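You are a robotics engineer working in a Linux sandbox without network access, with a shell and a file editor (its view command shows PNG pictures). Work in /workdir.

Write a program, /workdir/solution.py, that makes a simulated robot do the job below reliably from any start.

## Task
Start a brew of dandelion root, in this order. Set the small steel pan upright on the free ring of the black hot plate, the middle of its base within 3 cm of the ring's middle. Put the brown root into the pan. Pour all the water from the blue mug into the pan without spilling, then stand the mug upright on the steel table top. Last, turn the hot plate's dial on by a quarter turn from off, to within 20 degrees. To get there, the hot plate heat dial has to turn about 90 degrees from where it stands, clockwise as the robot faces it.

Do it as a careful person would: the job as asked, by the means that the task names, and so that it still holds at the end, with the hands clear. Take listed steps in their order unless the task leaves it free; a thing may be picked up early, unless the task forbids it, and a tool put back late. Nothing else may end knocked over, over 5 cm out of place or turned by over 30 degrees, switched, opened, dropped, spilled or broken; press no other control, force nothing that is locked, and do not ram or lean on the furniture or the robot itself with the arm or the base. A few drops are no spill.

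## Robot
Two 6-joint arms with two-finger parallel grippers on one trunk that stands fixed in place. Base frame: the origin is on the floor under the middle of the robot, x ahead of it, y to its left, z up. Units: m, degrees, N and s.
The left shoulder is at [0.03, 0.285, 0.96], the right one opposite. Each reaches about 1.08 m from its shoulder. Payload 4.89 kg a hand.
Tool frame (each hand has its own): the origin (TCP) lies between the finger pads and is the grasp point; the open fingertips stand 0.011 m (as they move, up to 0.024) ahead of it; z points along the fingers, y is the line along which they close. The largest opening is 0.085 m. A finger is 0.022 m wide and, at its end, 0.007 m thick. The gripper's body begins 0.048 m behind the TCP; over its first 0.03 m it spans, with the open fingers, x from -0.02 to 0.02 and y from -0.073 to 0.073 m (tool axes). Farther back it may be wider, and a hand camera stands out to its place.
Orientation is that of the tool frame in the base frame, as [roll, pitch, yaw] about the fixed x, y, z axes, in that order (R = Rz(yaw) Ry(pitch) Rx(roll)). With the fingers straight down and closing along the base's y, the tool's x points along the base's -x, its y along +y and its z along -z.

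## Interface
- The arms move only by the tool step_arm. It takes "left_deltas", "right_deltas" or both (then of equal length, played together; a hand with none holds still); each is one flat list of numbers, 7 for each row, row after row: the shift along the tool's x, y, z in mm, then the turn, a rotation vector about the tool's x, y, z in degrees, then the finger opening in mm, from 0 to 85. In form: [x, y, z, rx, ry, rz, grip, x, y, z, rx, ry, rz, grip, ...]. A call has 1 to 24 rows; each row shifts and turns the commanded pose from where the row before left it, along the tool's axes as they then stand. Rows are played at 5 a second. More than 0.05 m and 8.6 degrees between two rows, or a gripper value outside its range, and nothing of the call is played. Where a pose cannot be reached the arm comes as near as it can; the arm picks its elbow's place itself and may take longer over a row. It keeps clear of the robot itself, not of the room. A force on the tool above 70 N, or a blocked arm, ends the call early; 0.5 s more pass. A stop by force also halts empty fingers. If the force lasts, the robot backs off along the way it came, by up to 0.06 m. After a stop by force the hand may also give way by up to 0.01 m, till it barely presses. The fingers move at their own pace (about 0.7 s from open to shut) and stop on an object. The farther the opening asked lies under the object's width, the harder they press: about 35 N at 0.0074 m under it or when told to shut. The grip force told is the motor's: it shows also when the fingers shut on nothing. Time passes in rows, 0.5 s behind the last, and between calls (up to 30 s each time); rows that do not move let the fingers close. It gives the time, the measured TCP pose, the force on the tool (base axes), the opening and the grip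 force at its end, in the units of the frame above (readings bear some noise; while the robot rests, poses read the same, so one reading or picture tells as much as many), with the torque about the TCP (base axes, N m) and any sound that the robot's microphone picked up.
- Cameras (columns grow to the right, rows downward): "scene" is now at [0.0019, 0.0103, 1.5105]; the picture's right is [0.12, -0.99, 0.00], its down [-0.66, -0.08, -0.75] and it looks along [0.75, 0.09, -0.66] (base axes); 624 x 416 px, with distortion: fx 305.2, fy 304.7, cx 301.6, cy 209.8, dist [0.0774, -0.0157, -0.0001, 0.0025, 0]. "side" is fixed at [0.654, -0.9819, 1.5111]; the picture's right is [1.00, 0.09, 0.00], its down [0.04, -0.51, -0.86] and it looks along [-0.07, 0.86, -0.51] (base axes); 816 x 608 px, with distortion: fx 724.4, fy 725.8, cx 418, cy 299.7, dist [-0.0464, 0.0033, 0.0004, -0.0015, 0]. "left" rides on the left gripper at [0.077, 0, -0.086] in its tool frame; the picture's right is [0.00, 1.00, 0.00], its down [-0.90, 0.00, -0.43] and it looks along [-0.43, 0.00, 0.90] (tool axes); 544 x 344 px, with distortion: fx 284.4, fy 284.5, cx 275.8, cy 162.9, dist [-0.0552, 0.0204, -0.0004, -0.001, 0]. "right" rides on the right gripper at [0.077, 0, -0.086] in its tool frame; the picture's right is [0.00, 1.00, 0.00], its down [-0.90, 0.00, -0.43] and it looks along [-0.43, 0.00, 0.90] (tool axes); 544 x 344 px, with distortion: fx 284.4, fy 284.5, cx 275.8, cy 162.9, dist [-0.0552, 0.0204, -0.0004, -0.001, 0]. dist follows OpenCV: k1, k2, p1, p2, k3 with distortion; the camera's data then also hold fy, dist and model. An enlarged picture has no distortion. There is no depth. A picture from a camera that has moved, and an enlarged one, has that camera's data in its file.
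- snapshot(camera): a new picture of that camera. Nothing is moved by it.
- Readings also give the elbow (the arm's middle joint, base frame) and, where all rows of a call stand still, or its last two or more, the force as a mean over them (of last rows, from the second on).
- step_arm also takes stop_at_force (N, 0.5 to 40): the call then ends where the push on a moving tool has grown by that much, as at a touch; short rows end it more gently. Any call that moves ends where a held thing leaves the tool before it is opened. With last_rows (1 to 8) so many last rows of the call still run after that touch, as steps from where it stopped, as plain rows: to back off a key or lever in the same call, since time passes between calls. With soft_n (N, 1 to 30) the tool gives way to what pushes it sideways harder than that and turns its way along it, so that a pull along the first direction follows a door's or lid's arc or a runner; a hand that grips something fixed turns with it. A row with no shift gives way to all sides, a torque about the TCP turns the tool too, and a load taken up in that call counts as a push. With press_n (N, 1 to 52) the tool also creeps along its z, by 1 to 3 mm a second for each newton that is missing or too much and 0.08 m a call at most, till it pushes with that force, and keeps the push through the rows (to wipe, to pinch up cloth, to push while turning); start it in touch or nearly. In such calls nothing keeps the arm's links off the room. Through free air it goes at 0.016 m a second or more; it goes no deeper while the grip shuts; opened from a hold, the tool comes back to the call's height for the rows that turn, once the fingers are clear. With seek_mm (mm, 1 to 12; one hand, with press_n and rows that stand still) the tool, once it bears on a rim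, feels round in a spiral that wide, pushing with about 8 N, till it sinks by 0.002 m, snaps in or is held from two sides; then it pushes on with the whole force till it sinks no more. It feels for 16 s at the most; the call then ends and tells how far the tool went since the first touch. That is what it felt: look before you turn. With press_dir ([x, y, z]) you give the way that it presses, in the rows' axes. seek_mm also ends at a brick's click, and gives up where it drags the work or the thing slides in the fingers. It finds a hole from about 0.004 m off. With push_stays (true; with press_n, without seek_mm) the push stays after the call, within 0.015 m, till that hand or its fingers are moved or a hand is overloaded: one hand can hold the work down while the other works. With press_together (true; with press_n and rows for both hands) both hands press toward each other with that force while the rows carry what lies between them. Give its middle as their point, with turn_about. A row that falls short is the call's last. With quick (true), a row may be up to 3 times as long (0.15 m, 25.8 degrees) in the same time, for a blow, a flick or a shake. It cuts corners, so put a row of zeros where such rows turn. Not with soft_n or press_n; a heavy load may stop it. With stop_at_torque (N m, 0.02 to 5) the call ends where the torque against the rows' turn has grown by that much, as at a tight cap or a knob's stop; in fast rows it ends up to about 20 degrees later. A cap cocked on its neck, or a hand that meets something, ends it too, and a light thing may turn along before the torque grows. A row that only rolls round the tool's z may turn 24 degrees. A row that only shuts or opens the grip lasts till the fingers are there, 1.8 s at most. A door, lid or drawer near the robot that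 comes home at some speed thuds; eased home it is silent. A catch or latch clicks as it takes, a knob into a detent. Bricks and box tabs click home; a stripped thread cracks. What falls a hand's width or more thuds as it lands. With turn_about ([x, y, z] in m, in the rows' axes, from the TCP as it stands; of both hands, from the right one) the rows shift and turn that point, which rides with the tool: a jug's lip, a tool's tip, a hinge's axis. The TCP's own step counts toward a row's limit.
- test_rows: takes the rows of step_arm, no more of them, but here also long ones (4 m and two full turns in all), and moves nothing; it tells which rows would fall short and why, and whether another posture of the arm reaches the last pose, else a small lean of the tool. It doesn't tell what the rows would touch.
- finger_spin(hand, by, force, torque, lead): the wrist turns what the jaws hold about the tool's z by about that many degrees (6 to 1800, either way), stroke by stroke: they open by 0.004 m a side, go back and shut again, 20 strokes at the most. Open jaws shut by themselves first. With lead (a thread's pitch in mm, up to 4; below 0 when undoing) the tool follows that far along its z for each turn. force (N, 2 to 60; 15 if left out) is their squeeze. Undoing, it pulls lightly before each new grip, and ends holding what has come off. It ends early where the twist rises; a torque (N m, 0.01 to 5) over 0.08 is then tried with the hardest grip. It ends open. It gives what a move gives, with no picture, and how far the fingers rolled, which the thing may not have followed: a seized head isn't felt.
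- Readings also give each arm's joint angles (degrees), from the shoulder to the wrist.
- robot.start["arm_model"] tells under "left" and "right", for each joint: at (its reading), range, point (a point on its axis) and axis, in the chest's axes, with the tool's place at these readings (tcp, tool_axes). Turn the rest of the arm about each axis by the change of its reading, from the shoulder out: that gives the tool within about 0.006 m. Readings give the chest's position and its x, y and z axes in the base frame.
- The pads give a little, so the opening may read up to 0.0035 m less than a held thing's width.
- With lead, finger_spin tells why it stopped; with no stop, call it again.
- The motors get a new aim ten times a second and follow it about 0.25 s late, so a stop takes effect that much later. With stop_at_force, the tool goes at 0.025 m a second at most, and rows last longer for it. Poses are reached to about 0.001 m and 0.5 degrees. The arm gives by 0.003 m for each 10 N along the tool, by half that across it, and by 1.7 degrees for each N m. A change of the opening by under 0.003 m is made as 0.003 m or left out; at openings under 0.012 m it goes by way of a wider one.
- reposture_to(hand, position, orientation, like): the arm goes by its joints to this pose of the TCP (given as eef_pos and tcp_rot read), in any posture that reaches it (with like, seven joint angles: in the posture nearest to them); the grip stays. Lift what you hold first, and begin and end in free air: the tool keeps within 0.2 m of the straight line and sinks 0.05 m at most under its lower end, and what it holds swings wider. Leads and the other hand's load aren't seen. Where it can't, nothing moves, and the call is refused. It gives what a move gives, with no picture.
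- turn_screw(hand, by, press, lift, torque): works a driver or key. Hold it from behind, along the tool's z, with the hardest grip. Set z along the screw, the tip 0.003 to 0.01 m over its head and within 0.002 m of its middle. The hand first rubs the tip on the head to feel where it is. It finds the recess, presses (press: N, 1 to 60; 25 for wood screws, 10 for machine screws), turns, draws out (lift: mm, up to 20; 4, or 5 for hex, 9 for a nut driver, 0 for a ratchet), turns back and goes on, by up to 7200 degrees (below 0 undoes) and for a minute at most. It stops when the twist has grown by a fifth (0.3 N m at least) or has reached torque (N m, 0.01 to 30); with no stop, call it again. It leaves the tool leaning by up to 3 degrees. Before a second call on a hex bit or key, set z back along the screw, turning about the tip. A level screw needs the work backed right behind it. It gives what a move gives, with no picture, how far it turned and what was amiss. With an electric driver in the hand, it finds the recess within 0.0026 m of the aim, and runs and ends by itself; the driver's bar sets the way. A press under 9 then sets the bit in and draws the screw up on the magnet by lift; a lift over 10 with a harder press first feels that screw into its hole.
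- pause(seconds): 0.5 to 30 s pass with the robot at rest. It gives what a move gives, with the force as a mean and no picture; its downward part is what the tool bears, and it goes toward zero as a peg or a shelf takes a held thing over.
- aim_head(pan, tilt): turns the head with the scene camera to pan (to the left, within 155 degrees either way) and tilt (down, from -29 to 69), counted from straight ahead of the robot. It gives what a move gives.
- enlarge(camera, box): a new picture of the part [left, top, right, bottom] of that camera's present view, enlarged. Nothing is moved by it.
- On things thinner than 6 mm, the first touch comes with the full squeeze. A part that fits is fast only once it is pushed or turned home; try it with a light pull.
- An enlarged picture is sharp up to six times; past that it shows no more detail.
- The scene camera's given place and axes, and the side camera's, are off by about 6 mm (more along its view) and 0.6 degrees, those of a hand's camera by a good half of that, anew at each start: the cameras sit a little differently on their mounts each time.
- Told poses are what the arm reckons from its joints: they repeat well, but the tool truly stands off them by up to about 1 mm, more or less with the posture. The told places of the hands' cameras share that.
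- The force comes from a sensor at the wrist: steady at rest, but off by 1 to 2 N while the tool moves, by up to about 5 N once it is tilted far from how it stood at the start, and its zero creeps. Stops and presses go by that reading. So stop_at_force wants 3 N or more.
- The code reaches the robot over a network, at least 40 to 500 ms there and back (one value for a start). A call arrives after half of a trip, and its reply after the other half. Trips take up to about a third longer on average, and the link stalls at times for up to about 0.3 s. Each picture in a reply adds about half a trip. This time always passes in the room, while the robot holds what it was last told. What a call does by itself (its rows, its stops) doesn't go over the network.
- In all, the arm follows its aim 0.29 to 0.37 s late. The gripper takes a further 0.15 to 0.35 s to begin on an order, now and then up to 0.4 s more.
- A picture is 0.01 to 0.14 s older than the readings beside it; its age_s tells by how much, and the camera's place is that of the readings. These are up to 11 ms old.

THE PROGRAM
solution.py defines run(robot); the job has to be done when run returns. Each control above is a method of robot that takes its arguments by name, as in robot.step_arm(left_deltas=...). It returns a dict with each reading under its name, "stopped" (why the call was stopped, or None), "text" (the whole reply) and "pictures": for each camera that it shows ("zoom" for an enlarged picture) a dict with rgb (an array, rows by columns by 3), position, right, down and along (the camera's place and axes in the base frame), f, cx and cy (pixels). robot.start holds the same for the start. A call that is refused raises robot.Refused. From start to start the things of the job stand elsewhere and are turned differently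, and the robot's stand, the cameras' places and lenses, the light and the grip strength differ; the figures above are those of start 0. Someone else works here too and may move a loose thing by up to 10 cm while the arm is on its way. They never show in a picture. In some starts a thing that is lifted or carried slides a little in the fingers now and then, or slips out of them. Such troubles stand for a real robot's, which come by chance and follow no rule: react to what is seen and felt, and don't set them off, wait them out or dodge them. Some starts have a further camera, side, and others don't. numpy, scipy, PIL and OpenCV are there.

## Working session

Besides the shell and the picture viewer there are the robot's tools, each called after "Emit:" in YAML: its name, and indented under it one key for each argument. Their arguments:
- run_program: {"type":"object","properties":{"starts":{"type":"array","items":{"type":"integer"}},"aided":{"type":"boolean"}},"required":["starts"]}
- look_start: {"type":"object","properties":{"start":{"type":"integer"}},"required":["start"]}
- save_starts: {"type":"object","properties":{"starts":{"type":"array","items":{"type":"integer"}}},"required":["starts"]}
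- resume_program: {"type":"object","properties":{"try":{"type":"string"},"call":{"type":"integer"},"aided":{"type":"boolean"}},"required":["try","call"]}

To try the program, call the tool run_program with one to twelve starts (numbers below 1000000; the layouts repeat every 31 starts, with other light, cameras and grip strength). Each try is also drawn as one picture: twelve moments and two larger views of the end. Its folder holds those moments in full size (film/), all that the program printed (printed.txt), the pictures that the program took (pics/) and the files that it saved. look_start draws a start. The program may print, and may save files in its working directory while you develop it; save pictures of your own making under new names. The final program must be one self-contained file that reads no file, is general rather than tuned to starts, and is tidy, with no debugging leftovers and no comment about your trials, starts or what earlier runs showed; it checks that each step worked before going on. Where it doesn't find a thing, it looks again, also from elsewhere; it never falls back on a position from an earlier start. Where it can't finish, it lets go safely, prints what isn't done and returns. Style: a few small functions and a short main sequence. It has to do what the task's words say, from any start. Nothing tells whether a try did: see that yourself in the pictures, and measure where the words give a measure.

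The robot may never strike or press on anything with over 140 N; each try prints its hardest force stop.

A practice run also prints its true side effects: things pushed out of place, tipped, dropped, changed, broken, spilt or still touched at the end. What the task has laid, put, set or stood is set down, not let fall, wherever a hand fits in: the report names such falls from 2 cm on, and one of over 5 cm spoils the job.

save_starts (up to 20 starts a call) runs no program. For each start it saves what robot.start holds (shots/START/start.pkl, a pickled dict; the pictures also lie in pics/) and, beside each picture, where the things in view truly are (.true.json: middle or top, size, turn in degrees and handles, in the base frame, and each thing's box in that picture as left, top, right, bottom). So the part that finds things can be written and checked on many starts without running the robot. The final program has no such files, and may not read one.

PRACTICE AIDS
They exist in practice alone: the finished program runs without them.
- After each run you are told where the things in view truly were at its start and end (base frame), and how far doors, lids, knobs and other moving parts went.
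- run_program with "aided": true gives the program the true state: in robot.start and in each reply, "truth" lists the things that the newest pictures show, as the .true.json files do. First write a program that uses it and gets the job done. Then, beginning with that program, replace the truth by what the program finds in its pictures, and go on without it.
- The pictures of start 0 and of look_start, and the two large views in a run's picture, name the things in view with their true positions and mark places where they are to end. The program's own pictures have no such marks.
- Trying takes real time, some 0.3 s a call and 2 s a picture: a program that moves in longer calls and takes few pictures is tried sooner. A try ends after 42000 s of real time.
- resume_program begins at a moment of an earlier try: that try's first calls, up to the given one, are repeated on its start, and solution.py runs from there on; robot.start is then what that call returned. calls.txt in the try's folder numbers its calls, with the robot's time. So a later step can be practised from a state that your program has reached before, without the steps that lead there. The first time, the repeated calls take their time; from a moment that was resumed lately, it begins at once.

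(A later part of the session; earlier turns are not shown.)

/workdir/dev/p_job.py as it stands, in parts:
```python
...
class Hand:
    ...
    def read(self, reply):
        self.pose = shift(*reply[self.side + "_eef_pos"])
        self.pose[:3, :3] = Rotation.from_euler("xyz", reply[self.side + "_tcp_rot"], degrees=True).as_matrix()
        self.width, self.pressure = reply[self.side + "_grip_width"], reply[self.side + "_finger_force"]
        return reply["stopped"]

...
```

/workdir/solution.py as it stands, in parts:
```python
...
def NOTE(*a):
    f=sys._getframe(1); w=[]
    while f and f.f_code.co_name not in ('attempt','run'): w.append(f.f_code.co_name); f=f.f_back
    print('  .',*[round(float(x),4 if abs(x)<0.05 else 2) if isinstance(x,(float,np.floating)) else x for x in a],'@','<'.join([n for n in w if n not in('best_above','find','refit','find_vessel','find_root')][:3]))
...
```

Emit:
run_program:
  starts: [105,110,154,155,156,157,158,159,160,161,162,163]
  aided: true

```text
start 105: the program ran to its end; ended at 242 s after 115 calls; force stops 0; side effects: none; picture: runs/134_start105/film.png
truly, at the start (base frame, m): milk pan middle [0.806, 0.16, 0.949], turned 180.0 degrees; hot plate top [0.815, -0.15, 0.965], turned -90.0 degrees; dandelion root middle [0.586, -0.144, 0.908], turned 85.0 degrees; enamel mug middle [0.583, 0.103, 0.94], turned 0.0 degrees; cooking table top top [0.824, 0.2, 0.9], turned -90.0 degrees; hot plate heat dial middle [0.619, -0.23, 0.937], turned to 210.0 degrees (shut 210.0, open 0.0); mini oven temperature dial middle [0.683, 0.318, 1.092], turned to -0.0 degrees (shut 0.0, open 270.0); mini oven timer dial middle [0.683, 0.318, 0.994], turned to -0.0 degrees (shut 0.0, open 270.0)
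truly, at the end (base frame, m): milk pan middle [0.82, -0.079, 1.014], turned 88.0 degrees; hot plate top [0.815, -0.15, 0.965], turned -90.0 degrees; dandelion root middle [0.824, -0.14, 1.003], turned -37.0 degrees; pan top [0.814, -0.154, 0.97], turned 88.0 degrees; enamel mug middle [0.664, 0.134, 0.94], turned 3.0 degrees; cooking table top top [0.824, 0.2, 0.9], turned -90.0 degrees; hot plate heat dial middle [0.618, -0.229, 0.937], turned to 120.0 degrees (shut 210.0, open 0.0)
truly, parts that move: hot plate heat dial turns from 210 (shut) to 0 (open) degrees: 210 at the start, 120 to 210 on the way, 120 at the end; mini oven temperature dial turns from 0 (shut) to 270 (open) degrees: -0 at the start, -0 to -0 on the way, -0 at the end; mini oven timer dial turns from 0 (shut) to 270 (open) degrees: -0 at the start, -0 to -0 on the way, -0 at the end; kettle lid turns from 0 (shut) to 82 (open) degrees: -0 at the start, -0 to -0 on the way, -0 at the end; mini oven door turns from 0 (shut) to 88 (open) degrees: -0 at the start, -0 to -0 on the way, -0 at the end; kettle switch turns from 0 (shut) to 14 (open) degrees: 0 at the start, 0 to 0 on the way, 0 at the end

start 110: the program ran to its end; ended at 209 s after 101 calls; force stops 0; side effects: none; picture: runs/134_start110/film.png
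truly, at the start (base frame, m): milk pan middle [0.907, 0.086, 0.949], turned 180.0 degrees; hot plate top [0.865, -0.2, 0.965], turned -90.0 degrees; dandelion root middle [0.599, -0.06, 0.908], turned -85.0 degrees; enamel mug middle [0.648, 0.373, 0.94], turned 8.0 degrees; cooking table top top [0.874, 0.15, 0.9], turned -90.0 degrees; hot plate heat dial middle [0.669, -0.28, 0.937], turned to 210.0 degrees (shut 210.0, open 0.0)
truly, at the end (base frame, m): milk pan middle [0.861, -0.13, 1.014], turned 92.0 degrees; hot plate top [0.865, -0.2, 0.965], turned -90.0 degrees; dandelion root middle [0.874, -0.193, 1.004], turned -49.0 degrees; pan top [0.859, -0.205, 0.97], turned 92.0 degrees; enamel mug middle [0.709, 0.086, 0.94], turned 11.0 degrees; cooking table top top [0.874, 0.15, 0.9], turned -90.0 degrees; hot plate heat dial middle [0.669, -0.281, 0.937], turned to 120.1 degrees (shut 210.0, open 0.0)
truly, parts that move: hot plate heat dial turns from 210 (shut) to 0 (open) degrees: 210 at the start, 120.1 to 210 on the way, 120.1 at the end; mini oven temperature dial turns from 0 (shut) to 270 (open) degrees: -0 at the start, -0 to -0 on the way, -0 at the end; mini oven timer dial turns from 0 (shut) to 270 (open) degrees: -0 at the start, -0 to -0 on the way, -0 at the end; mini oven door turns from 0 (shut) to 88 (open) degrees: -0 at the start, -0 to -0 on the way, -0 at the end; kettle lid turns from 0 (shut) to 82 (open) degrees: -0 at the start, -0 to -0 on the way, -0 at the end; kettle switch turns from 0 (shut) to 14 (open) degrees: 0 at the start, 0 to 0 on the way, 0 at the end

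start 154: the program ran to its end; ended at 239 s after 102 calls; force stops 0; side effects: none; picture: runs/134_start154/film.png
truly, at the start (base frame, m): milk pan middle [0.795, 0.084, 0.949], turned 180.0 degrees; hot plate top [0.865, -0.2, 0.965], turned -90.0 degrees; dandelion root middle [0.615, 0.041, 0.908], turned 94.0 degrees; enamel mug middle [0.65, 0.297, 0.94], turned -124.0 degrees; cooking table top top [0.874, 0.15, 0.9], turned -90.0 degrees; hot plate heat dial middle [0.669, -0.28, 0.937], turned to 210.0 degrees (shut 210.0, open 0.0); mini oven temperature dial middle [0.733, 0.268, 1.092], turned to -0.0 degrees (shut 0.0, open 270.0)
truly, at the end (base frame, m): milk pan middle [0.87, -0.129, 1.014], turned 91.0 degrees; hot plate top [0.865, -0.2, 0.965], turned -90.0 degrees; dandelion root middle [0.886, -0.2, 1.004], turned 89.0 degrees; pan top [0.867, -0.203, 0.97], turned 91.0 degrees; enamel mug middle [0.692, 0.073, 0.94], turned -144.0 degrees; cooking table top top [0.874, 0.15, 0.9], turned -90.0 degrees; hot plate heat dial middle [0.668, -0.279, 0.937], turned to 120.0 degrees (shut 210.0, open 0.0)
truly, parts that move: hot plate heat dial turns from 210 (shut) to 0 (open) degrees: 210 at the start, 120 to 210 on the way, 120 at the end; mini oven temperature dial turns from 0 (shut) to 270 (open) degrees: -0 at the start, -0 to -0 on the way, -0 at the end; mini oven timer dial turns from 0 (shut) to 270 (open) degrees: -0 at the start, -0 to -0 on the way, -0 at the end; mini oven door turns from 0 (shut) to 88 (open) degrees: -0 at the start, -0 to -0 on the way, -0 at the end; kettle switch turns from 0 (shut) to 14 (open) degrees: 0 at the start, 0 to 0 on the way, 0 at the end

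start 155: the program ran to its end; ended at 204 s after 101 calls; force stops 0; side effects: none; picture: runs/134_start155/film.png
truly, at the start (base frame, m): milk pan middle [0.78, 0.126, 0.949], turned 180.0 degrees; hot plate top [0.865, -0.2, 0.965], turned -90.0 degrees; dandelion root middle [0.601, -0.114, 0.908], turned -99.0 degrees; enamel mug middle [0.654, 0.342, 0.94], turned 111.0 degrees; hot plate heat dial middle [0.669, -0.28, 0.937], turned to 210.0 degrees (shut 210.0, open 0.0); mini oven temperature dial middle [0.733, 0.268, 1.092], turned to -0.0 degrees (shut 0.0, open 270.0)
truly, at the end (base frame, m): milk pan middle [0.868, -0.123, 1.014], turned 89.0 degrees; hot plate top [0.865, -0.2, 0.965], turned -90.0 degrees; dandelion root middle [0.881, -0.189, 1.007], turned -69.0 degrees; pan top [0.863, -0.197, 0.97], turned 89.0 degrees; enamel mug middle [0.688, 0.096, 0.94], turned 146.0 degrees; cooking table top top [0.874, 0.15, 0.9], turned -90.0 degrees; hot plate heat dial middle [0.669, -0.28, 0.937], turned to 119.7 degrees (shut 210.0, open 0.0)
truly, parts that move: hot plate heat dial turns from 210 (shut) to 0 (open) degrees: 210 at the start, 119.7 to 210 on the way, 119.7 at the end; mini oven temperature dial turns from 0 (shut) to 270 (open) degrees: -0 at the start, -0 to -0 on the way, -0 at the end; mini oven timer dial turns from 0 (shut) to 270 (open) degrees: -0 at the start, -0 to -0 on the way, -0 at the end; mini oven door turns from 0 (shut) to 88 (open) degrees: -0 at the start, -0 to -0 on the way, -0 at the end; kettle lid turns from 0 (shut) to 82 (open) degrees: -0 at the start, -0 to -0 on the way, -0 at the end; kettle switch turns from 0 (shut) to 14 (open) degrees: 0 at the start,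 0 to 0 on the way, 0 at the end

start 156: the program ran to its end; ended at 231 s after 111 calls; force stops 0; side effects: none; picture: runs/134_start156/film.png
truly, at the start (base frame, m): milk pan middle [0.882, 0.038, 0.949], turned 180.0 degrees; hot plate top [0.865, -0.2, 0.965], turned -90.0 degrees; dandelion root middle [0.63, -0.03, 0.908], turned 90.0 degrees; enamel mug middle [0.65, 0.165, 0.94], turned 90.0 degrees; cooking table top top [0.874, 0.15, 0.9], turned -90.0 degrees; hot plate heat dial middle [0.669, -0.28, 0.937], turned to 210.0 degrees (shut 210.0, open 0.0); mini oven temperature dial middle [0.733, 0.268, 1.092], turned to -0.0 degrees (shut 0.0, open 270.0); mini oven timer dial middle [0.733, 0.268, 0.994], turned to -0.0 degrees (shut 0.0, open 270.0); mini oven door middle [0.747, 0.489, 1.043], turned to -0.0 degrees (shut 0.0, open 88.0)
truly, at the end (base frame, m): milk pan middle [0.865, -0.121, 1.014], turned 91.0 degrees; hot plate top [0.865, -0.2, 0.965], turned -90.0 degrees; dandelion root middle [0.883, -0.188, 1.005], turned -65.0 degrees; pan top [0.863, -0.196, 0.97], turned 91.0 degrees; enamel mug middle [0.689, 0.094, 0.94], turned 148.0 degrees; cooking table top top [0.874, 0.15, 0.9], turned -90.0 degrees; hot plate heat dial middle [0.668, -0.279, 0.937], turned to 119.7 degrees (shut 210.0, open 0.0)
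truly, parts that move: hot plate heat dial turns from 210 (shut) to 0 (open) degrees: 210 at the start, 119.7 to 210 on the way, 119.7 at the end; mini oven temperature dial turns from 0 (shut) to 270 (open) degrees: -0 at the start, -0 to -0 on the way, -0 at the end; mini oven timer dial turns from 0 (shut) to 270 (open) degrees: -0 at the start, -0 to -0 on the way, -0 at the end; mini oven door turns from 0 (shut) to 88 (open) degrees: -0 at the start, -0 to -0 on the way, -0 at the end; kettle lid turns from 0 (shut) to 82 (open) degrees: -0 at the start, -0 to -0 on the way, -0 at the end; kettle switch turns from 0 (shut) to 14 (open) degrees: 0 at the start, 0 to 0 on the way, 0 at the end
the pan seems to have been moved. I'll try again.

start 157: the program ran to its end; ended at 235 s after 103 calls; force stops 0; side effects: none; picture: runs/134_start157/film.png
truly, at the start (base frame, m): milk pan middle [0.874, 0.142, 0.949], turned 180.0 degrees; hot plate top [0.815, -0.2, 0.965], turned -90.0 degrees; dandelion root middle [0.584, 0.038, 0.908], turned -106.0 degrees; enamel mug middle [0.623, 0.361, 0.94], turned -74.0 degrees; cooking table top top [0.824, 0.15, 0.9], turned -90.0 degrees; hot plate heat dial middle [0.619, -0.28, 0.937], turned to 210.0 degrees (shut 210.0, open 0.0); mini oven temperature dial middle [0.683, 0.268, 1.092], turned to -0.0 degrees (shut 0.0, open 270.0); mini oven timer dial middle [0.683, 0.268, 0.994], turned to -0.0 degrees (shut 0.0, open 270.0); mini oven door middle [0.697, 0.489, 1.043], turned to -0.0 degrees (shut 0.0, open 88.0)
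truly, at the end (base frame, m): milk pan middle [0.817, -0.125, 1.014], turned 91.0 degrees; hot plate top [0.815, -0.2, 0.965], turned -90.0 degrees; dandelion root middle [0.837, -0.198, 1.005], turned 81.0 degrees; pan top [0.814, -0.2, 0.97], turned 91.0 degrees; enamel mug middle [0.638, 0.071, 0.94], turned -145.0 degrees; cooking table top top [0.824, 0.15, 0.9], turned -90.0 degrees; hot plate heat dial middle [0.618, -0.279, 0.937], turned to 119.3 degrees (shut 210.0, open 0.0)
truly, parts that move: hot plate heat dial turns from 210 (shut) to 0 (open) degrees: 210 at the start, 119.3 to 210 on the way, 119.3 at the end; mini oven temperature dial turns from 0 (shut) to 270 (open) degrees: -0 at the start, -0 to -0 on the way, -0 at the end; mini oven timer dial turns from 0 (shut) to 270 (open) degrees: -0 at the start, -0 to -0 on the way, -0 at the end; mini oven door turns from 0 (shut) to 88 (open) degrees: -0 at the start, -0 to -0 on the way, -0 at the end

start 158: the program ran to its end; ended at 223 s after 106 calls; force stops 0; side effects: none; picture: runs/134_start158/film.png
truly, at the start (base frame, m): milk pan middle [0.844, 0.097, 0.949], turned 180.0 degrees; hot plate top [0.815, -0.15, 0.965], turned -90.0 degrees; dandelion root middle [0.569, 0.071, 0.908], turned -122.0 degrees; enamel mug middle [0.598, 0.336, 0.94], turned 87.0 degrees; cooking table top top [0.824, 0.2, 0.9], turned -90.0 degrees; hot plate heat dial middle [0.619, -0.23, 0.937], turned to 210.0 degrees (shut 210.0, open 0.0); mini oven temperature dial middle [0.683, 0.318, 1.092], turned to -0.0 degrees (shut 0.0, open 270.0)
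truly, at the end (base frame, m): milk pan middle [0.818, -0.079, 1.014], turned 90.0 degrees; hot plate top [0.815, -0.15, 0.965], turned -90.0 degrees; dandelion root middle [0.832, -0.151, 1.004], turned 89.0 degrees; pan top [0.815, -0.154, 0.97], turned 90.0 degrees; enamel mug middle [0.662, 0.126, 0.94], turned -8.0 degrees; cooking table top top [0.824, 0.2, 0.9], turned -90.0 degrees; hot plate heat dial middle [0.619, -0.23, 0.937], turned to 120.2 degrees (shut 210.0, open 0.0)
truly, parts that move: hot plate heat dial turns from 210 (shut) to 0 (open) degrees: 210 at the start, 120.2 to 210 on the way, 120.2 at the end; mini oven temperature dial turns from 0 (shut) to 270 (open) degrees: -0 at the start, -0 to -0 on the way, -0 at the end; mini oven timer dial turns from 0 (shut) to 270 (open) degrees: -0 at the start, -0 to -0 on the way, -0 at the end; mini oven door turns from 0 (shut) to 88 (open) degrees: -0 at the start, -0 to -0 on the way, -0 at the end
the pan seems to have been moved. I'll try again.

start 159: the program ran to its end; ended at 228 s after 105 calls; force stops 0; side effects: none; picture: runs/134_start159/film.png
truly, at the start (base frame, m): milk pan middle [0.784, 0.103, 0.949], turned 180.0 degrees; hot plate top [0.815, -0.15, 0.965], turned -90.0 degrees; dandelion root middle [0.553, 0.088, 0.908], turned 76.0 degrees; enamel mug middle [0.595, 0.277, 0.94], turned -177.0 degrees; cooking table top top [0.824, 0.2, 0.9], turned -90.0 degrees; hot plate heat dial middle [0.619, -0.23, 0.937], turned to 210.0 degrees (shut 210.0, open 0.0); mini oven temperature dial middle [0.683, 0.318, 1.092], turned to -0.0 degrees (shut 0.0, open 270.0)
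truly, at the end (base frame, m): milk pan middle [0.769, -0.215, 1.014], turned -123.0 degrees; hot plate top [0.815, -0.15, 0.965], turned -90.0 degrees; dandelion root middle [0.829, -0.14, 1.005], turned -48.0 degrees; pan top [0.813, -0.154, 0.97], turned -123.0 degrees; enamel mug middle [0.634, 0.134, 0.94], turned 163.0 degrees; cooking table top top [0.824, 0.2, 0.9], turned -90.0 degrees; hot plate heat dial middle [0.619, -0.231, 0.937], turned to 119.9 degrees (shut 210.0, open 0.0)
truly, parts that move: hot plate heat dial turns from 210 (shut) to 0 (open) degrees: 210 at the start, 119.9 to 210 on the way, 119.9 at the end; mini oven temperature dial turns from 0 (shut) to 270 (open) degrees: -0 at the start, -0 to -0 on the way, -0 at the end; mini oven timer dial turns from 0 (shut) to 270 (open) degrees: -0 at the start, -0 to -0 on the way, -0 at the end; mini oven door turns from 0 (shut) to 88 (open) degrees: -0 at the start, -0 to -0 on the way, -0 at the end; kettle lid turns from 0 (shut) to 82 (open) degrees: -0 at the start, -0 to -0 on the way, -0 at the end

start 160: the program ran to its end; ended at 211 s after 113 calls; force stops 0; side effects: none; picture: runs/134_start160/film.png
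truly, at the start (base frame, m): milk pan middle [0.89, 0.038, 0.949], turned 180.0 degrees; hot plate top [0.865, -0.25, 0.965], turned -90.0 degrees; dandelion root middle [0.637, -0.164, 0.908], turned -105.0 degrees; enamel mug middle [0.65, 0.115, 0.94], turned 90.0 degrees; cooking table top top [0.874, 0.1, 0.9], turned -90.0 degrees; hot plate heat dial middle [0.669, -0.33, 0.937], turned to 210.0 degrees (shut 210.0, open 0.0); mini oven temperature dial middle [0.733, 0.219, 1.092], turned to -0.0 degrees (shut 0.0, open 270.0); mini oven timer dial middle [0.733, 0.219, 0.994], turned to -0.0 degrees (shut 0.0, open 270.0)
truly, at the end (base frame, m): milk pan middle [0.872, -0.184, 1.014], turned 88.0 degrees; hot plate top [0.865, -0.251, 0.965], turned -90.0 degrees; dandelion root middle [0.886, -0.245, 1.004], turned -52.0 degrees; pan top [0.866, -0.259, 0.97], turned 88.0 degrees; enamel mug middle [0.71, 0.036, 0.94], turned 17.0 degrees; cooking table top top [0.874, 0.1, 0.9], turned -90.0 degrees; hot plate heat dial middle [0.669, -0.331, 0.937], turned to 119.3 degrees (shut 210.0, open 0.0)
truly, parts that move: hot plate heat dial turns from 210 (shut) to 0 (open) degrees: 210 at the start, 119.3 to 210 on the way, 119.3 at the end; mini oven temperature dial turns from 0 (shut) to 270 (open) degrees: -0 at the start, -0 to -0 on the way, -0 at the end; mini oven timer dial turns from 0 (shut) to 270 (open) degrees: -0 at the start, -0 to -0 on the way, -0 at the end; mini oven door turns from 0 (shut) to 88 (open) degrees: -0 at the start, -0 to -0 on the way, -0 at the end; kettle lid turns from 0 (shut) to 82 (open) degrees: -0 at the start, -0 to -0 on the way, -0 at the end; kettle switch turns from 0 (shut) to 14 (open) degrees: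 0 at the start, 0 to 0 on the way, 0 at the end

start 161: the program ran to its end; ended at 206 s after 100 calls; force stops 0; side effects: none; picture: runs/134_start161/film.png
truly, at the start (base frame, m): milk pan middle [0.678, 0.127, 0.949], turned 180.0 degrees; hot plate top [0.815, -0.2, 0.965], turned -90.0 degrees; dandelion root middle [0.56, -0.077, 0.908], turned -82.0 degrees; pan top [0.753, 0.124, 0.905], turned 180.0 degrees; enamel mug middle [0.626, 0.327, 0.94], turned 105.0 degrees; cooking table top top [0.824, 0.15, 0.9], turned -90.0 degrees; hot plate heat dial middle [0.619, -0.28, 0.937], turned to 210.0 degrees (shut 210.0, open 0.0); mini oven temperature dial middle [0.683, 0.268, 1.092], turned to -0.0 degrees (shut 0.0, open 270.0); mini oven timer dial middle [0.683, 0.268, 0.994], turned to -0.0 degrees (shut 0.0, open 270.0)
truly, at the end (base frame, m): milk pan middle [0.814, -0.126, 1.014], turned 91.0 degrees; hot plate top [0.815, -0.2, 0.965], turned -90.0 degrees; dandelion root middle [0.834, -0.19, 1.005], turned -60.0 degrees; pan top [0.813, -0.201, 0.97], turned 91.0 degrees; enamel mug middle [0.64, 0.092, 0.94], turned 136.0 degrees; cooking table top top [0.824, 0.15, 0.9], turned -90.0 degrees; hot plate heat dial middle [0.619, -0.28, 0.937], turned to 120.0 degrees (shut 210.0, open 0.0)
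truly, parts that move: hot plate heat dial turns from 210 (shut) to 0 (open) degrees: 210 at the start, 120 to 210 on the way, 120 at the end; mini oven temperature dial turns from 0 (shut) to 270 (open) degrees: -0 at the start, -0 to -0 on the way, -0 at the end; mini oven timer dial turns from 0 (shut) to 270 (open) degrees: -0 at the start, -0 to -0 on the way, -0 at the end; mini oven door turns from 0 (shut) to 88 (open) degrees: -0 at the start, -0 to -0 on the way, -0 at the end; kettle lid turns from 0 (shut) to 82 (open) degrees: -0 at the start, -0 to -0 on the way, -0 at the end; kettle switch turns from 0 (shut) to 14 (open) degrees: 0 at the start, 0 to 0 on the way, 0 at the end

start 162: the program ran to its end; ended at 241 s after 105 calls; force stops 0; side effects: none; picture: runs/134_start162/film.png
truly, at the start (base frame, m): milk pan middle [0.834, -0.02, 0.949], turned 180.0 degrees; hot plate top [0.815, -0.25, 0.965], turned -90.0 degrees; dandelion root middle [0.609, -0.027, 0.908], turned -162.0 degrees; enamel mug middle [0.619, 0.261, 0.94], turned 65.0 degrees; cooking table top top [0.824, 0.1, 0.9], turned -90.0 degrees; hot plate heat dial middle [0.619, -0.33, 0.937], turned to 210.0 degrees (shut 210.0, open 0.0); mini oven temperature dial middle [0.683, 0.219, 1.092], turned to -0.0 degrees (shut 0.0, open 270.0); mini oven timer dial middle [0.683, 0.219, 0.994], turned to -0.0 degrees (shut 0.0, open 270.0); mini oven door middle [0.697, 0.439, 1.043], turned to -0.0 degrees (shut 0.0, open 88.0)
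truly, at the end (base frame, m): milk pan middle [0.776, -0.311, 1.014], turned -120.0 degrees; hot plate top [0.816, -0.25, 0.965], turned -90.0 degrees; dandelion root middle [0.832, -0.246, 1.003], turned 88.0 degrees; pan top [0.817, -0.248, 0.97], turned -120.0 degrees; enamel mug middle [0.663, 0.035, 0.94], turned 9.0 degrees; cooking table top top [0.824, 0.1, 0.9], turned -90.0 degrees; hot plate heat dial middle [0.619, -0.33, 0.937], turned to 119.7 degrees (shut 210.0, open 0.0)
truly, parts that move: hot plate heat dial turns from 210 (shut) to 0 (open) degrees: 210 at the start, 119.7 to 210 on the way, 119.7 at the end; mini oven temperature dial turns from 0 (shut) to 270 (open) degrees: -0 at the start, -0 to -0 on the way, -0 at the end; mini oven timer dial turns from 0 (shut) to 270 (open) degrees: -0 at the start, -0 to -0 on the way, -0 at the end; mini oven door turns from 0 (shut) to 88 (open) degrees: -0 at the start, -0 to -0 on the way, -0 at the end; kettle switch turns from 0 (shut) to 14 (open) degrees: 0 at the start, 0 to 0 on the way, 0 at the end
the pan seems to have been moved. I'll try again.

start 163: the program ran to its end; ended at 208 s after 100 calls; force stops 0; side effects: none; picture: runs/134_start163/film.png
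truly, at the start (base frame, m): milk pan middle [0.831, 0.14, 0.949], turned 180.0 degrees; hot plate top [0.815, -0.15, 0.965], turned -90.0 degrees; dandelion root middle [0.566, -0.052, 0.908], turned -95.0 degrees; enamel mug middle [0.58, 0.37, 0.94], turned -170.0 degrees; cooking table top top [0.824, 0.2, 0.9], turned -90.0 degrees; hot plate heat dial middle [0.619, -0.23, 0.937], turned to 210.0 degrees (shut 210.0, open 0.0); mini oven temperature dial middle [0.683, 0.318, 1.092], turned to -0.0 degrees (shut 0.0, open 270.0); mini oven timer dial middle [0.683, 0.318, 0.994], turned to -0.0 degrees (shut 0.0, open 270.0); mini oven door middle [0.697, 0.539, 1.043], turned to -0.0 degrees (shut 0.0, open 88.0)
truly, at the end (base frame, m): milk pan middle [0.832, -0.079, 1.014], turned 85.0 degrees; hot plate top [0.815, -0.149, 0.965], turned -91.0 degrees; dandelion root middle [0.834, -0.14, 1.003], turned -39.0 degrees; pan top [0.822, -0.153, 0.97], turned 85.0 degrees; enamel mug middle [0.661, 0.147, 0.94], turned 129.0 degrees; cooking table top top [0.824, 0.2, 0.9], turned -90.0 degrees; hot plate heat dial middle [0.617, -0.227, 0.937], turned to 120.2 degrees (shut 210.0, open 0.0)
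truly, parts that move: hot plate heat dial turns from 210 (shut) to 0 (open) degrees: 210 at the start, 120.2 to 210 on the way, 120.2 at the end; mini oven temperature dial turns from 0 (shut) to 270 (open) degrees: -0 at the start, -0 to -0 on the way, -0 at the end; mini oven timer dial turns from 0 (shut) to 270 (open) degrees: -0 at the start, -0 to -0 on the way, -0 at the end; mini oven door turns from 0 (shut) to 88 (open) degrees: -0 at the start, -0 to -0 on the way, -0 at the end; kettle lid turns from 0 (shut) to 82 (open) degrees: -0 at the start, -0 to -0 on the way, -0 at the end; kettle switch turns from 0 (shut) to 14 (open) degrees: 0 at the start, 0 to 0 on the way, 0 at the end
```

```bash
cd /workdir && for s in 156 158 162; do grep -B6 -A2 "seems to" runs/134_start$s/debug.txt | cut -c1-130; echo; done; for d in runs/134_*; do echo "$(basename $d) $(grep -E ' laid|room|root grip' $d/debug.txt | sed 's/ @.*//; s/^ *\. //' | tr '\n' ';') tilt $(grep 'mug tilt' $d/debug.txt | awk '{printf "%s ", $4}')"; done
```

```text
  . pan 1.14 1.31 0.0174 @ guesses<set_pan
  . mug 1.05 0.73 0.33 @ guesses<set_pan
  . pan 1.07 1.15 0.0027 @ locate<_loc<set_pan
  = pan 0.094 0.234 0.900 -178 err -2 -5 2
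      truth milk pan (0.834, 0.067, 0.949, -180, 0) at play<move<go<pinch<move_vessel<set_pan
  . fit 0.3 @ confirm<pinch<move_vessel
the pan seems to have been moved. I'll try again.
  . pan 0.99 0.84 0.09 @ locate<_loc<set_pan
  = pan 0.043 0.264 0.900 -178 err 0 -6 2

  . mug 1.38 0.2 0.34 @ guesses<set_pan
  . pan 0.95 1.02 0.09 @ locate<_loc<set_pan
  = pan 0.107 0.244 0.900 180 err -4 2 0
      truth milk pan (0.8, 0.179, 0.949, 179, 0) at play<move<go<pinch<move_vessel<set_pan
      truth milk pan (0.798, 0.182, 0.949, 179, 0) at view<confirm<pinch<move_vessel<set_pan
  . fit 0.27 @ confirm<pinch<move_vessel
the pan seems to have been moved. I'll try again.
  . pan 1.06 0.38 0.08 @ locate<_loc<set_pan
  = pan 0.060 0.332 0.900 180 err -3 -2 1

  . mug 1.23 0.56 0.32 @ guesses<set_pan
  . pan 0.99 1.09 -0.0173 @ locate<_loc<set_pan
  = pan 0.097 0.229 0.900 180 err 1 -6 0
      truth milk pan (0.795, 0.062, 0.949, 179, 0) at play<move<go<pinch<move_vessel<set_pan
      truth milk pan (0.794, 0.065, 0.949, 179, 0) at view<confirm<pinch<move_vessel<set_pan
  . fit 0.2 @ confirm<pinch<move_vessel
the pan seems to have been moved. I'll try again.
  . pan 1.15 1.06 -0.0033 @ locate<_loc<set_pan
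  = pan 0.055 0.316 0.900 180 err 2 -9 1

134_start105 root grip 0.0099 19.9;laid [0.0005 0.     0.0039] 0.0099 19.6;pour 0.68 0.57 room 0.0242; tilt 0.56 118.61 7.63 
134_start110 root grip 0.0104 17.9;laid [ 0.0004 -0.0004  0.0021] 0.0104 17.2;pour 0.75 3.25 room 0.0287; tilt 3.23 115.87 1.41 
134_start154 root grip 0.0108 21.0;laid [0.0006 0.0006 0.0027] 0.0108 20.2;pour 0.82 2.65 room 0.0358; tilt 2.62 114.35 1.81 
134_start155 root grip 0.0108 9.5;laid [-0.0002  0.0011  0.0034] 0.0108 9.0;pour 0.74 1.23 room 0.0423; tilt 1.19 117.56 1.61 
134_start156 root grip 0.0112 10.1;laid [-0.0002  0.0001  0.0025] 0.0112 10.7;pour 0.77 2.16 room 0.0338; tilt 2.15 115.08 1.26 
134_start157 root grip 0.0111 17.8;laid [-0.0002 -0.0009  0.0023] 0.0111 17.4;pour 0.85 1.22 room 0.0379; tilt 1.22 110.13 1.74 
134_start158 root grip 0.0108 16.4;laid [-0.0002  0.0002  0.0033] 0.0108 16.0;pour 0.72 2.96 room 0.042; tilt 2.96 118.18 3.48 
134_start159 root grip 0.0112 11.1;laid [ 0.0009 -0.0009  0.004 ] 0.0109 10.4;pour 0.78 5.06 room 0.0405; tilt 5.04 113.81 4.45 
134_start160 root grip 0.0108 20.1;laid [0.0005 0.0006 0.003 ] 0.0108 20.0;pour 0.76 2.65 room 0.0413; tilt 2.62 115.21 1.67 
134_start161 root grip 0.0111 11.4;laid [-0.0002  0.0007  0.0027] 0.0111 12.0;pour 0.79 3.59 room 0.0361; tilt 3.53 114.86 6.35 
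134_start162 root grip 0.0108 21.3;laid [0.0001 0.0001 0.0042] 0.0108 21.5;pour 0.75 11.47 room 0.0312; tilt 4.38 115.95 1.28 
134_start163 root grip 0.0115 13.5;laid [ 0.0001 -0.      0.0031] 0.0115 13.4;pour 0.57 2.04 room 0.0263; tilt 2.04 118.85 2.78 
```

View /workdir/runs/134_start163/film.png

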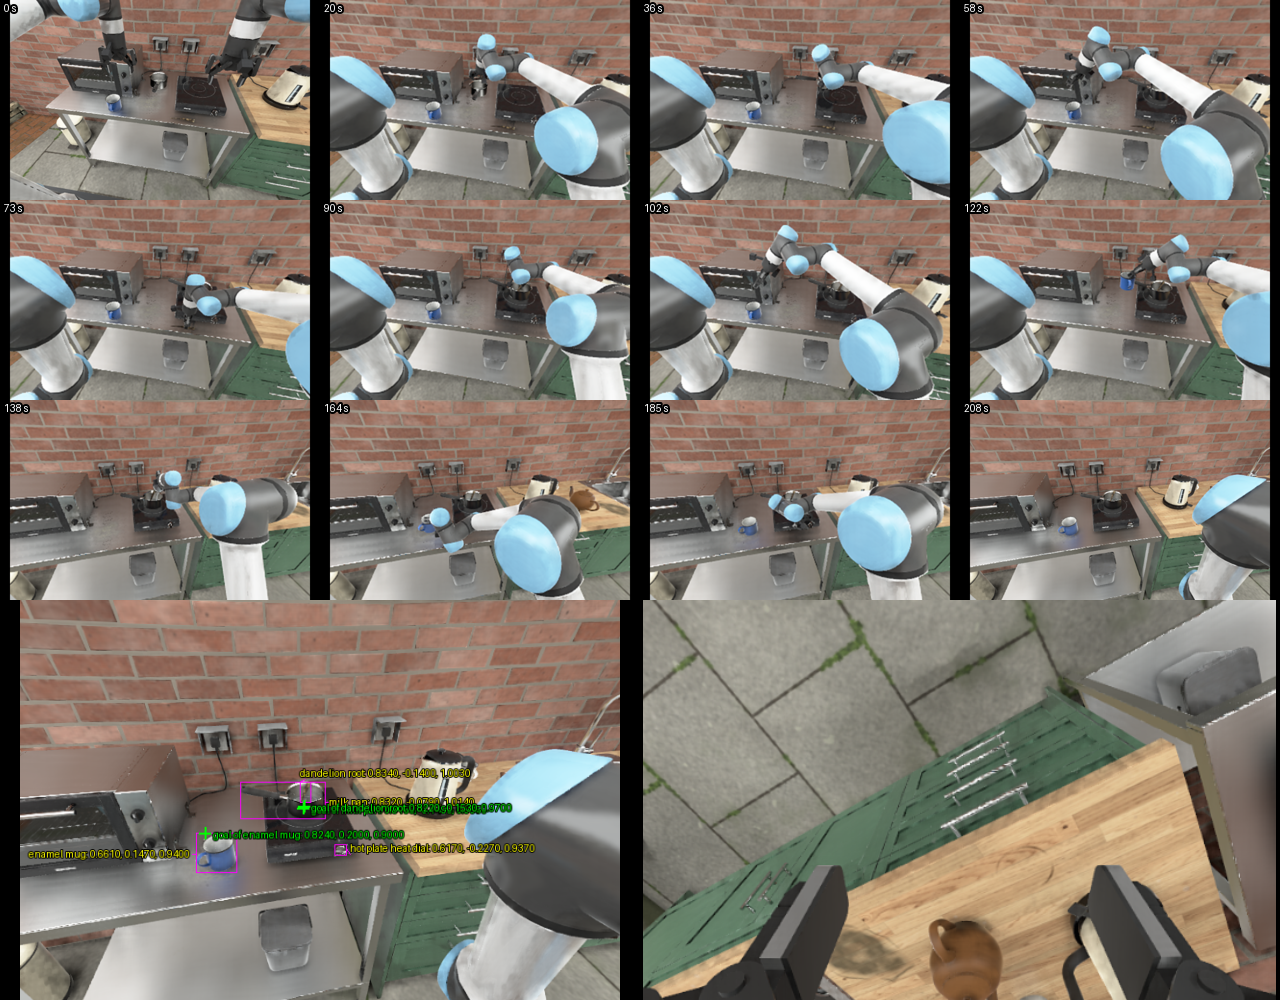

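```bash
cd /workdir && mkdir -p dev/v134 && cp dev/p_*.py dev/v134/ && cat > dev/final.sh <<'E'
cd /workdir; cat dev/p_core.py dev/p_plan.py dev/p_see.py dev/p_job.py | grep -v 'NOTE(' > solution.py
python -m py_compile solution.py; awk 'length>120{print FILENAME": "FNR": "length}' solution.py | wc -l; wc -l solution.py
E
sh dev/final.sh; awk 'length>120{print FNR": "$0}' solution.py; python - <<'P'
import ast,re
src=open('/workdir/solution.py').read(); t=ast.parse(src)
names=[n.name for n in ast.walk(t) if isinstance(n,(ast.FunctionDef,ast.ClassDef))]
for n in t.body:
    if isinstance(n,ast.Assign):
        names+=[x.id for tg in n.targets for x in ast.walk(tg) if isinstance(x,ast.Name)]
print('unused:',[n for n in set(names) if len(re.findall(r'\b%s\b'%n,src))<2])
top={n.name for n in t.body if isinstance(n,(ast.FunctionDef,ast.ClassDef))}
for f in ast.walk(t):
    if isinstance(f,ast.FunctionDef):
        loc={a.arg for a in f.args.args}|{x.id for x in ast.walk(f) if isinstance(x,ast.Name) and isinstance(x.ctx,ast.Store)}
        if loc&top: print('shadow',f.name,loc&top)
print(sorted(((f.end_lineno-f.lineno+1,f.name) for f in ast.walk(t) if isinstance(f,ast.FunctionDef)),reverse=True)[:12])
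P
```

```text
15
1147 solution.py
190:     return ball_blocks(np.eye(4), np.c_[links, np.add(radii, 0.03)][[1, 2, 4, 6]]) + ball_blocks(pose, [(0, 0, -0.12, 0.13)])
337:     """How far the root lies to one side of the line along which a tipped mug pours. Water that hits it may splash out."""
355:     """A slanting grasp that fits where an upright one doesn't, and the place in the open to which it slides the root."""
356:     for (_, grasp), by in product(root_grasps(side, root, blocks, (0.015, 0.04), (10, -10, 15, -15, 22, -22)), (0.032, 0.02)):
376:     return with_route(side, options, lambda plan: lifted(root @ plan.grasp, 0.03), around, lambda plan: root_balls(plan.hold))
384:     """The mug in the pan's frame, x toward its lip, which is held low and well back, so that a surge stays in the pan."""
386:     rise = 0.018 + np.cos(slope) * min(MUG.height, (PAN.rim - LIP_BACK) / np.sin(slope))  # for its side to clear the rim
530:         """For each pose, by how much a rod along this line stands out in a feature from what lies on both sides of it."""
637:     return best_above(least, [refine(partial(root_likeness, view, bend=bend), pose @ turn(z=flip), x=0.024, y=0.004, yaw=8)
680:         return best_above(0.35, [refine(partial(root_likeness, view, bend=bend), pose, x=0.012, y=0.012) for bend in ROOT_BENDS])
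684:     fit = refine(lambda poses: view.outline(poses, *lines), pose, x=0.012, y=0.012, z=0.008)  # z takes up the camera's error
701:         pixels = view.pixels(placed(poses, np.r_[foot - (0, 0, out), foot + (0, 0, 0.07 + out), np.vstack(flanks) * wider]))
732:     return best_above(0.45, [refine(likeness, pose, y=0.001, z=0.001, roll=6) for pose in peaks(likeness, poses, 3, 0.002)])
784:         """Go back along the trail, higher up if that is stopped, and down till what is held bears where it was taken."""
900:         seen = find(View(self.robot.enlarge(camera="scene", box=[222, 140, 402, 260])["pictures"]["zoom"]), vessel, self.plate)
unused: ['run']
shadow root_grasps {'facing'}
shadow viewpoints {'facing'}
shadow views {'facing'}
[(27, 'find_held_mug'), (25, 'pour_water'), (23, 'find_vessel'), (21, 'posture'), (20, 'add_root'), (19, 'route'), (18, 'ways'), (17, 'twist_dial'), (15, '__init__'), (14, 'plan_root'), (14, 'free_root'), (13, 'pinches')]
```

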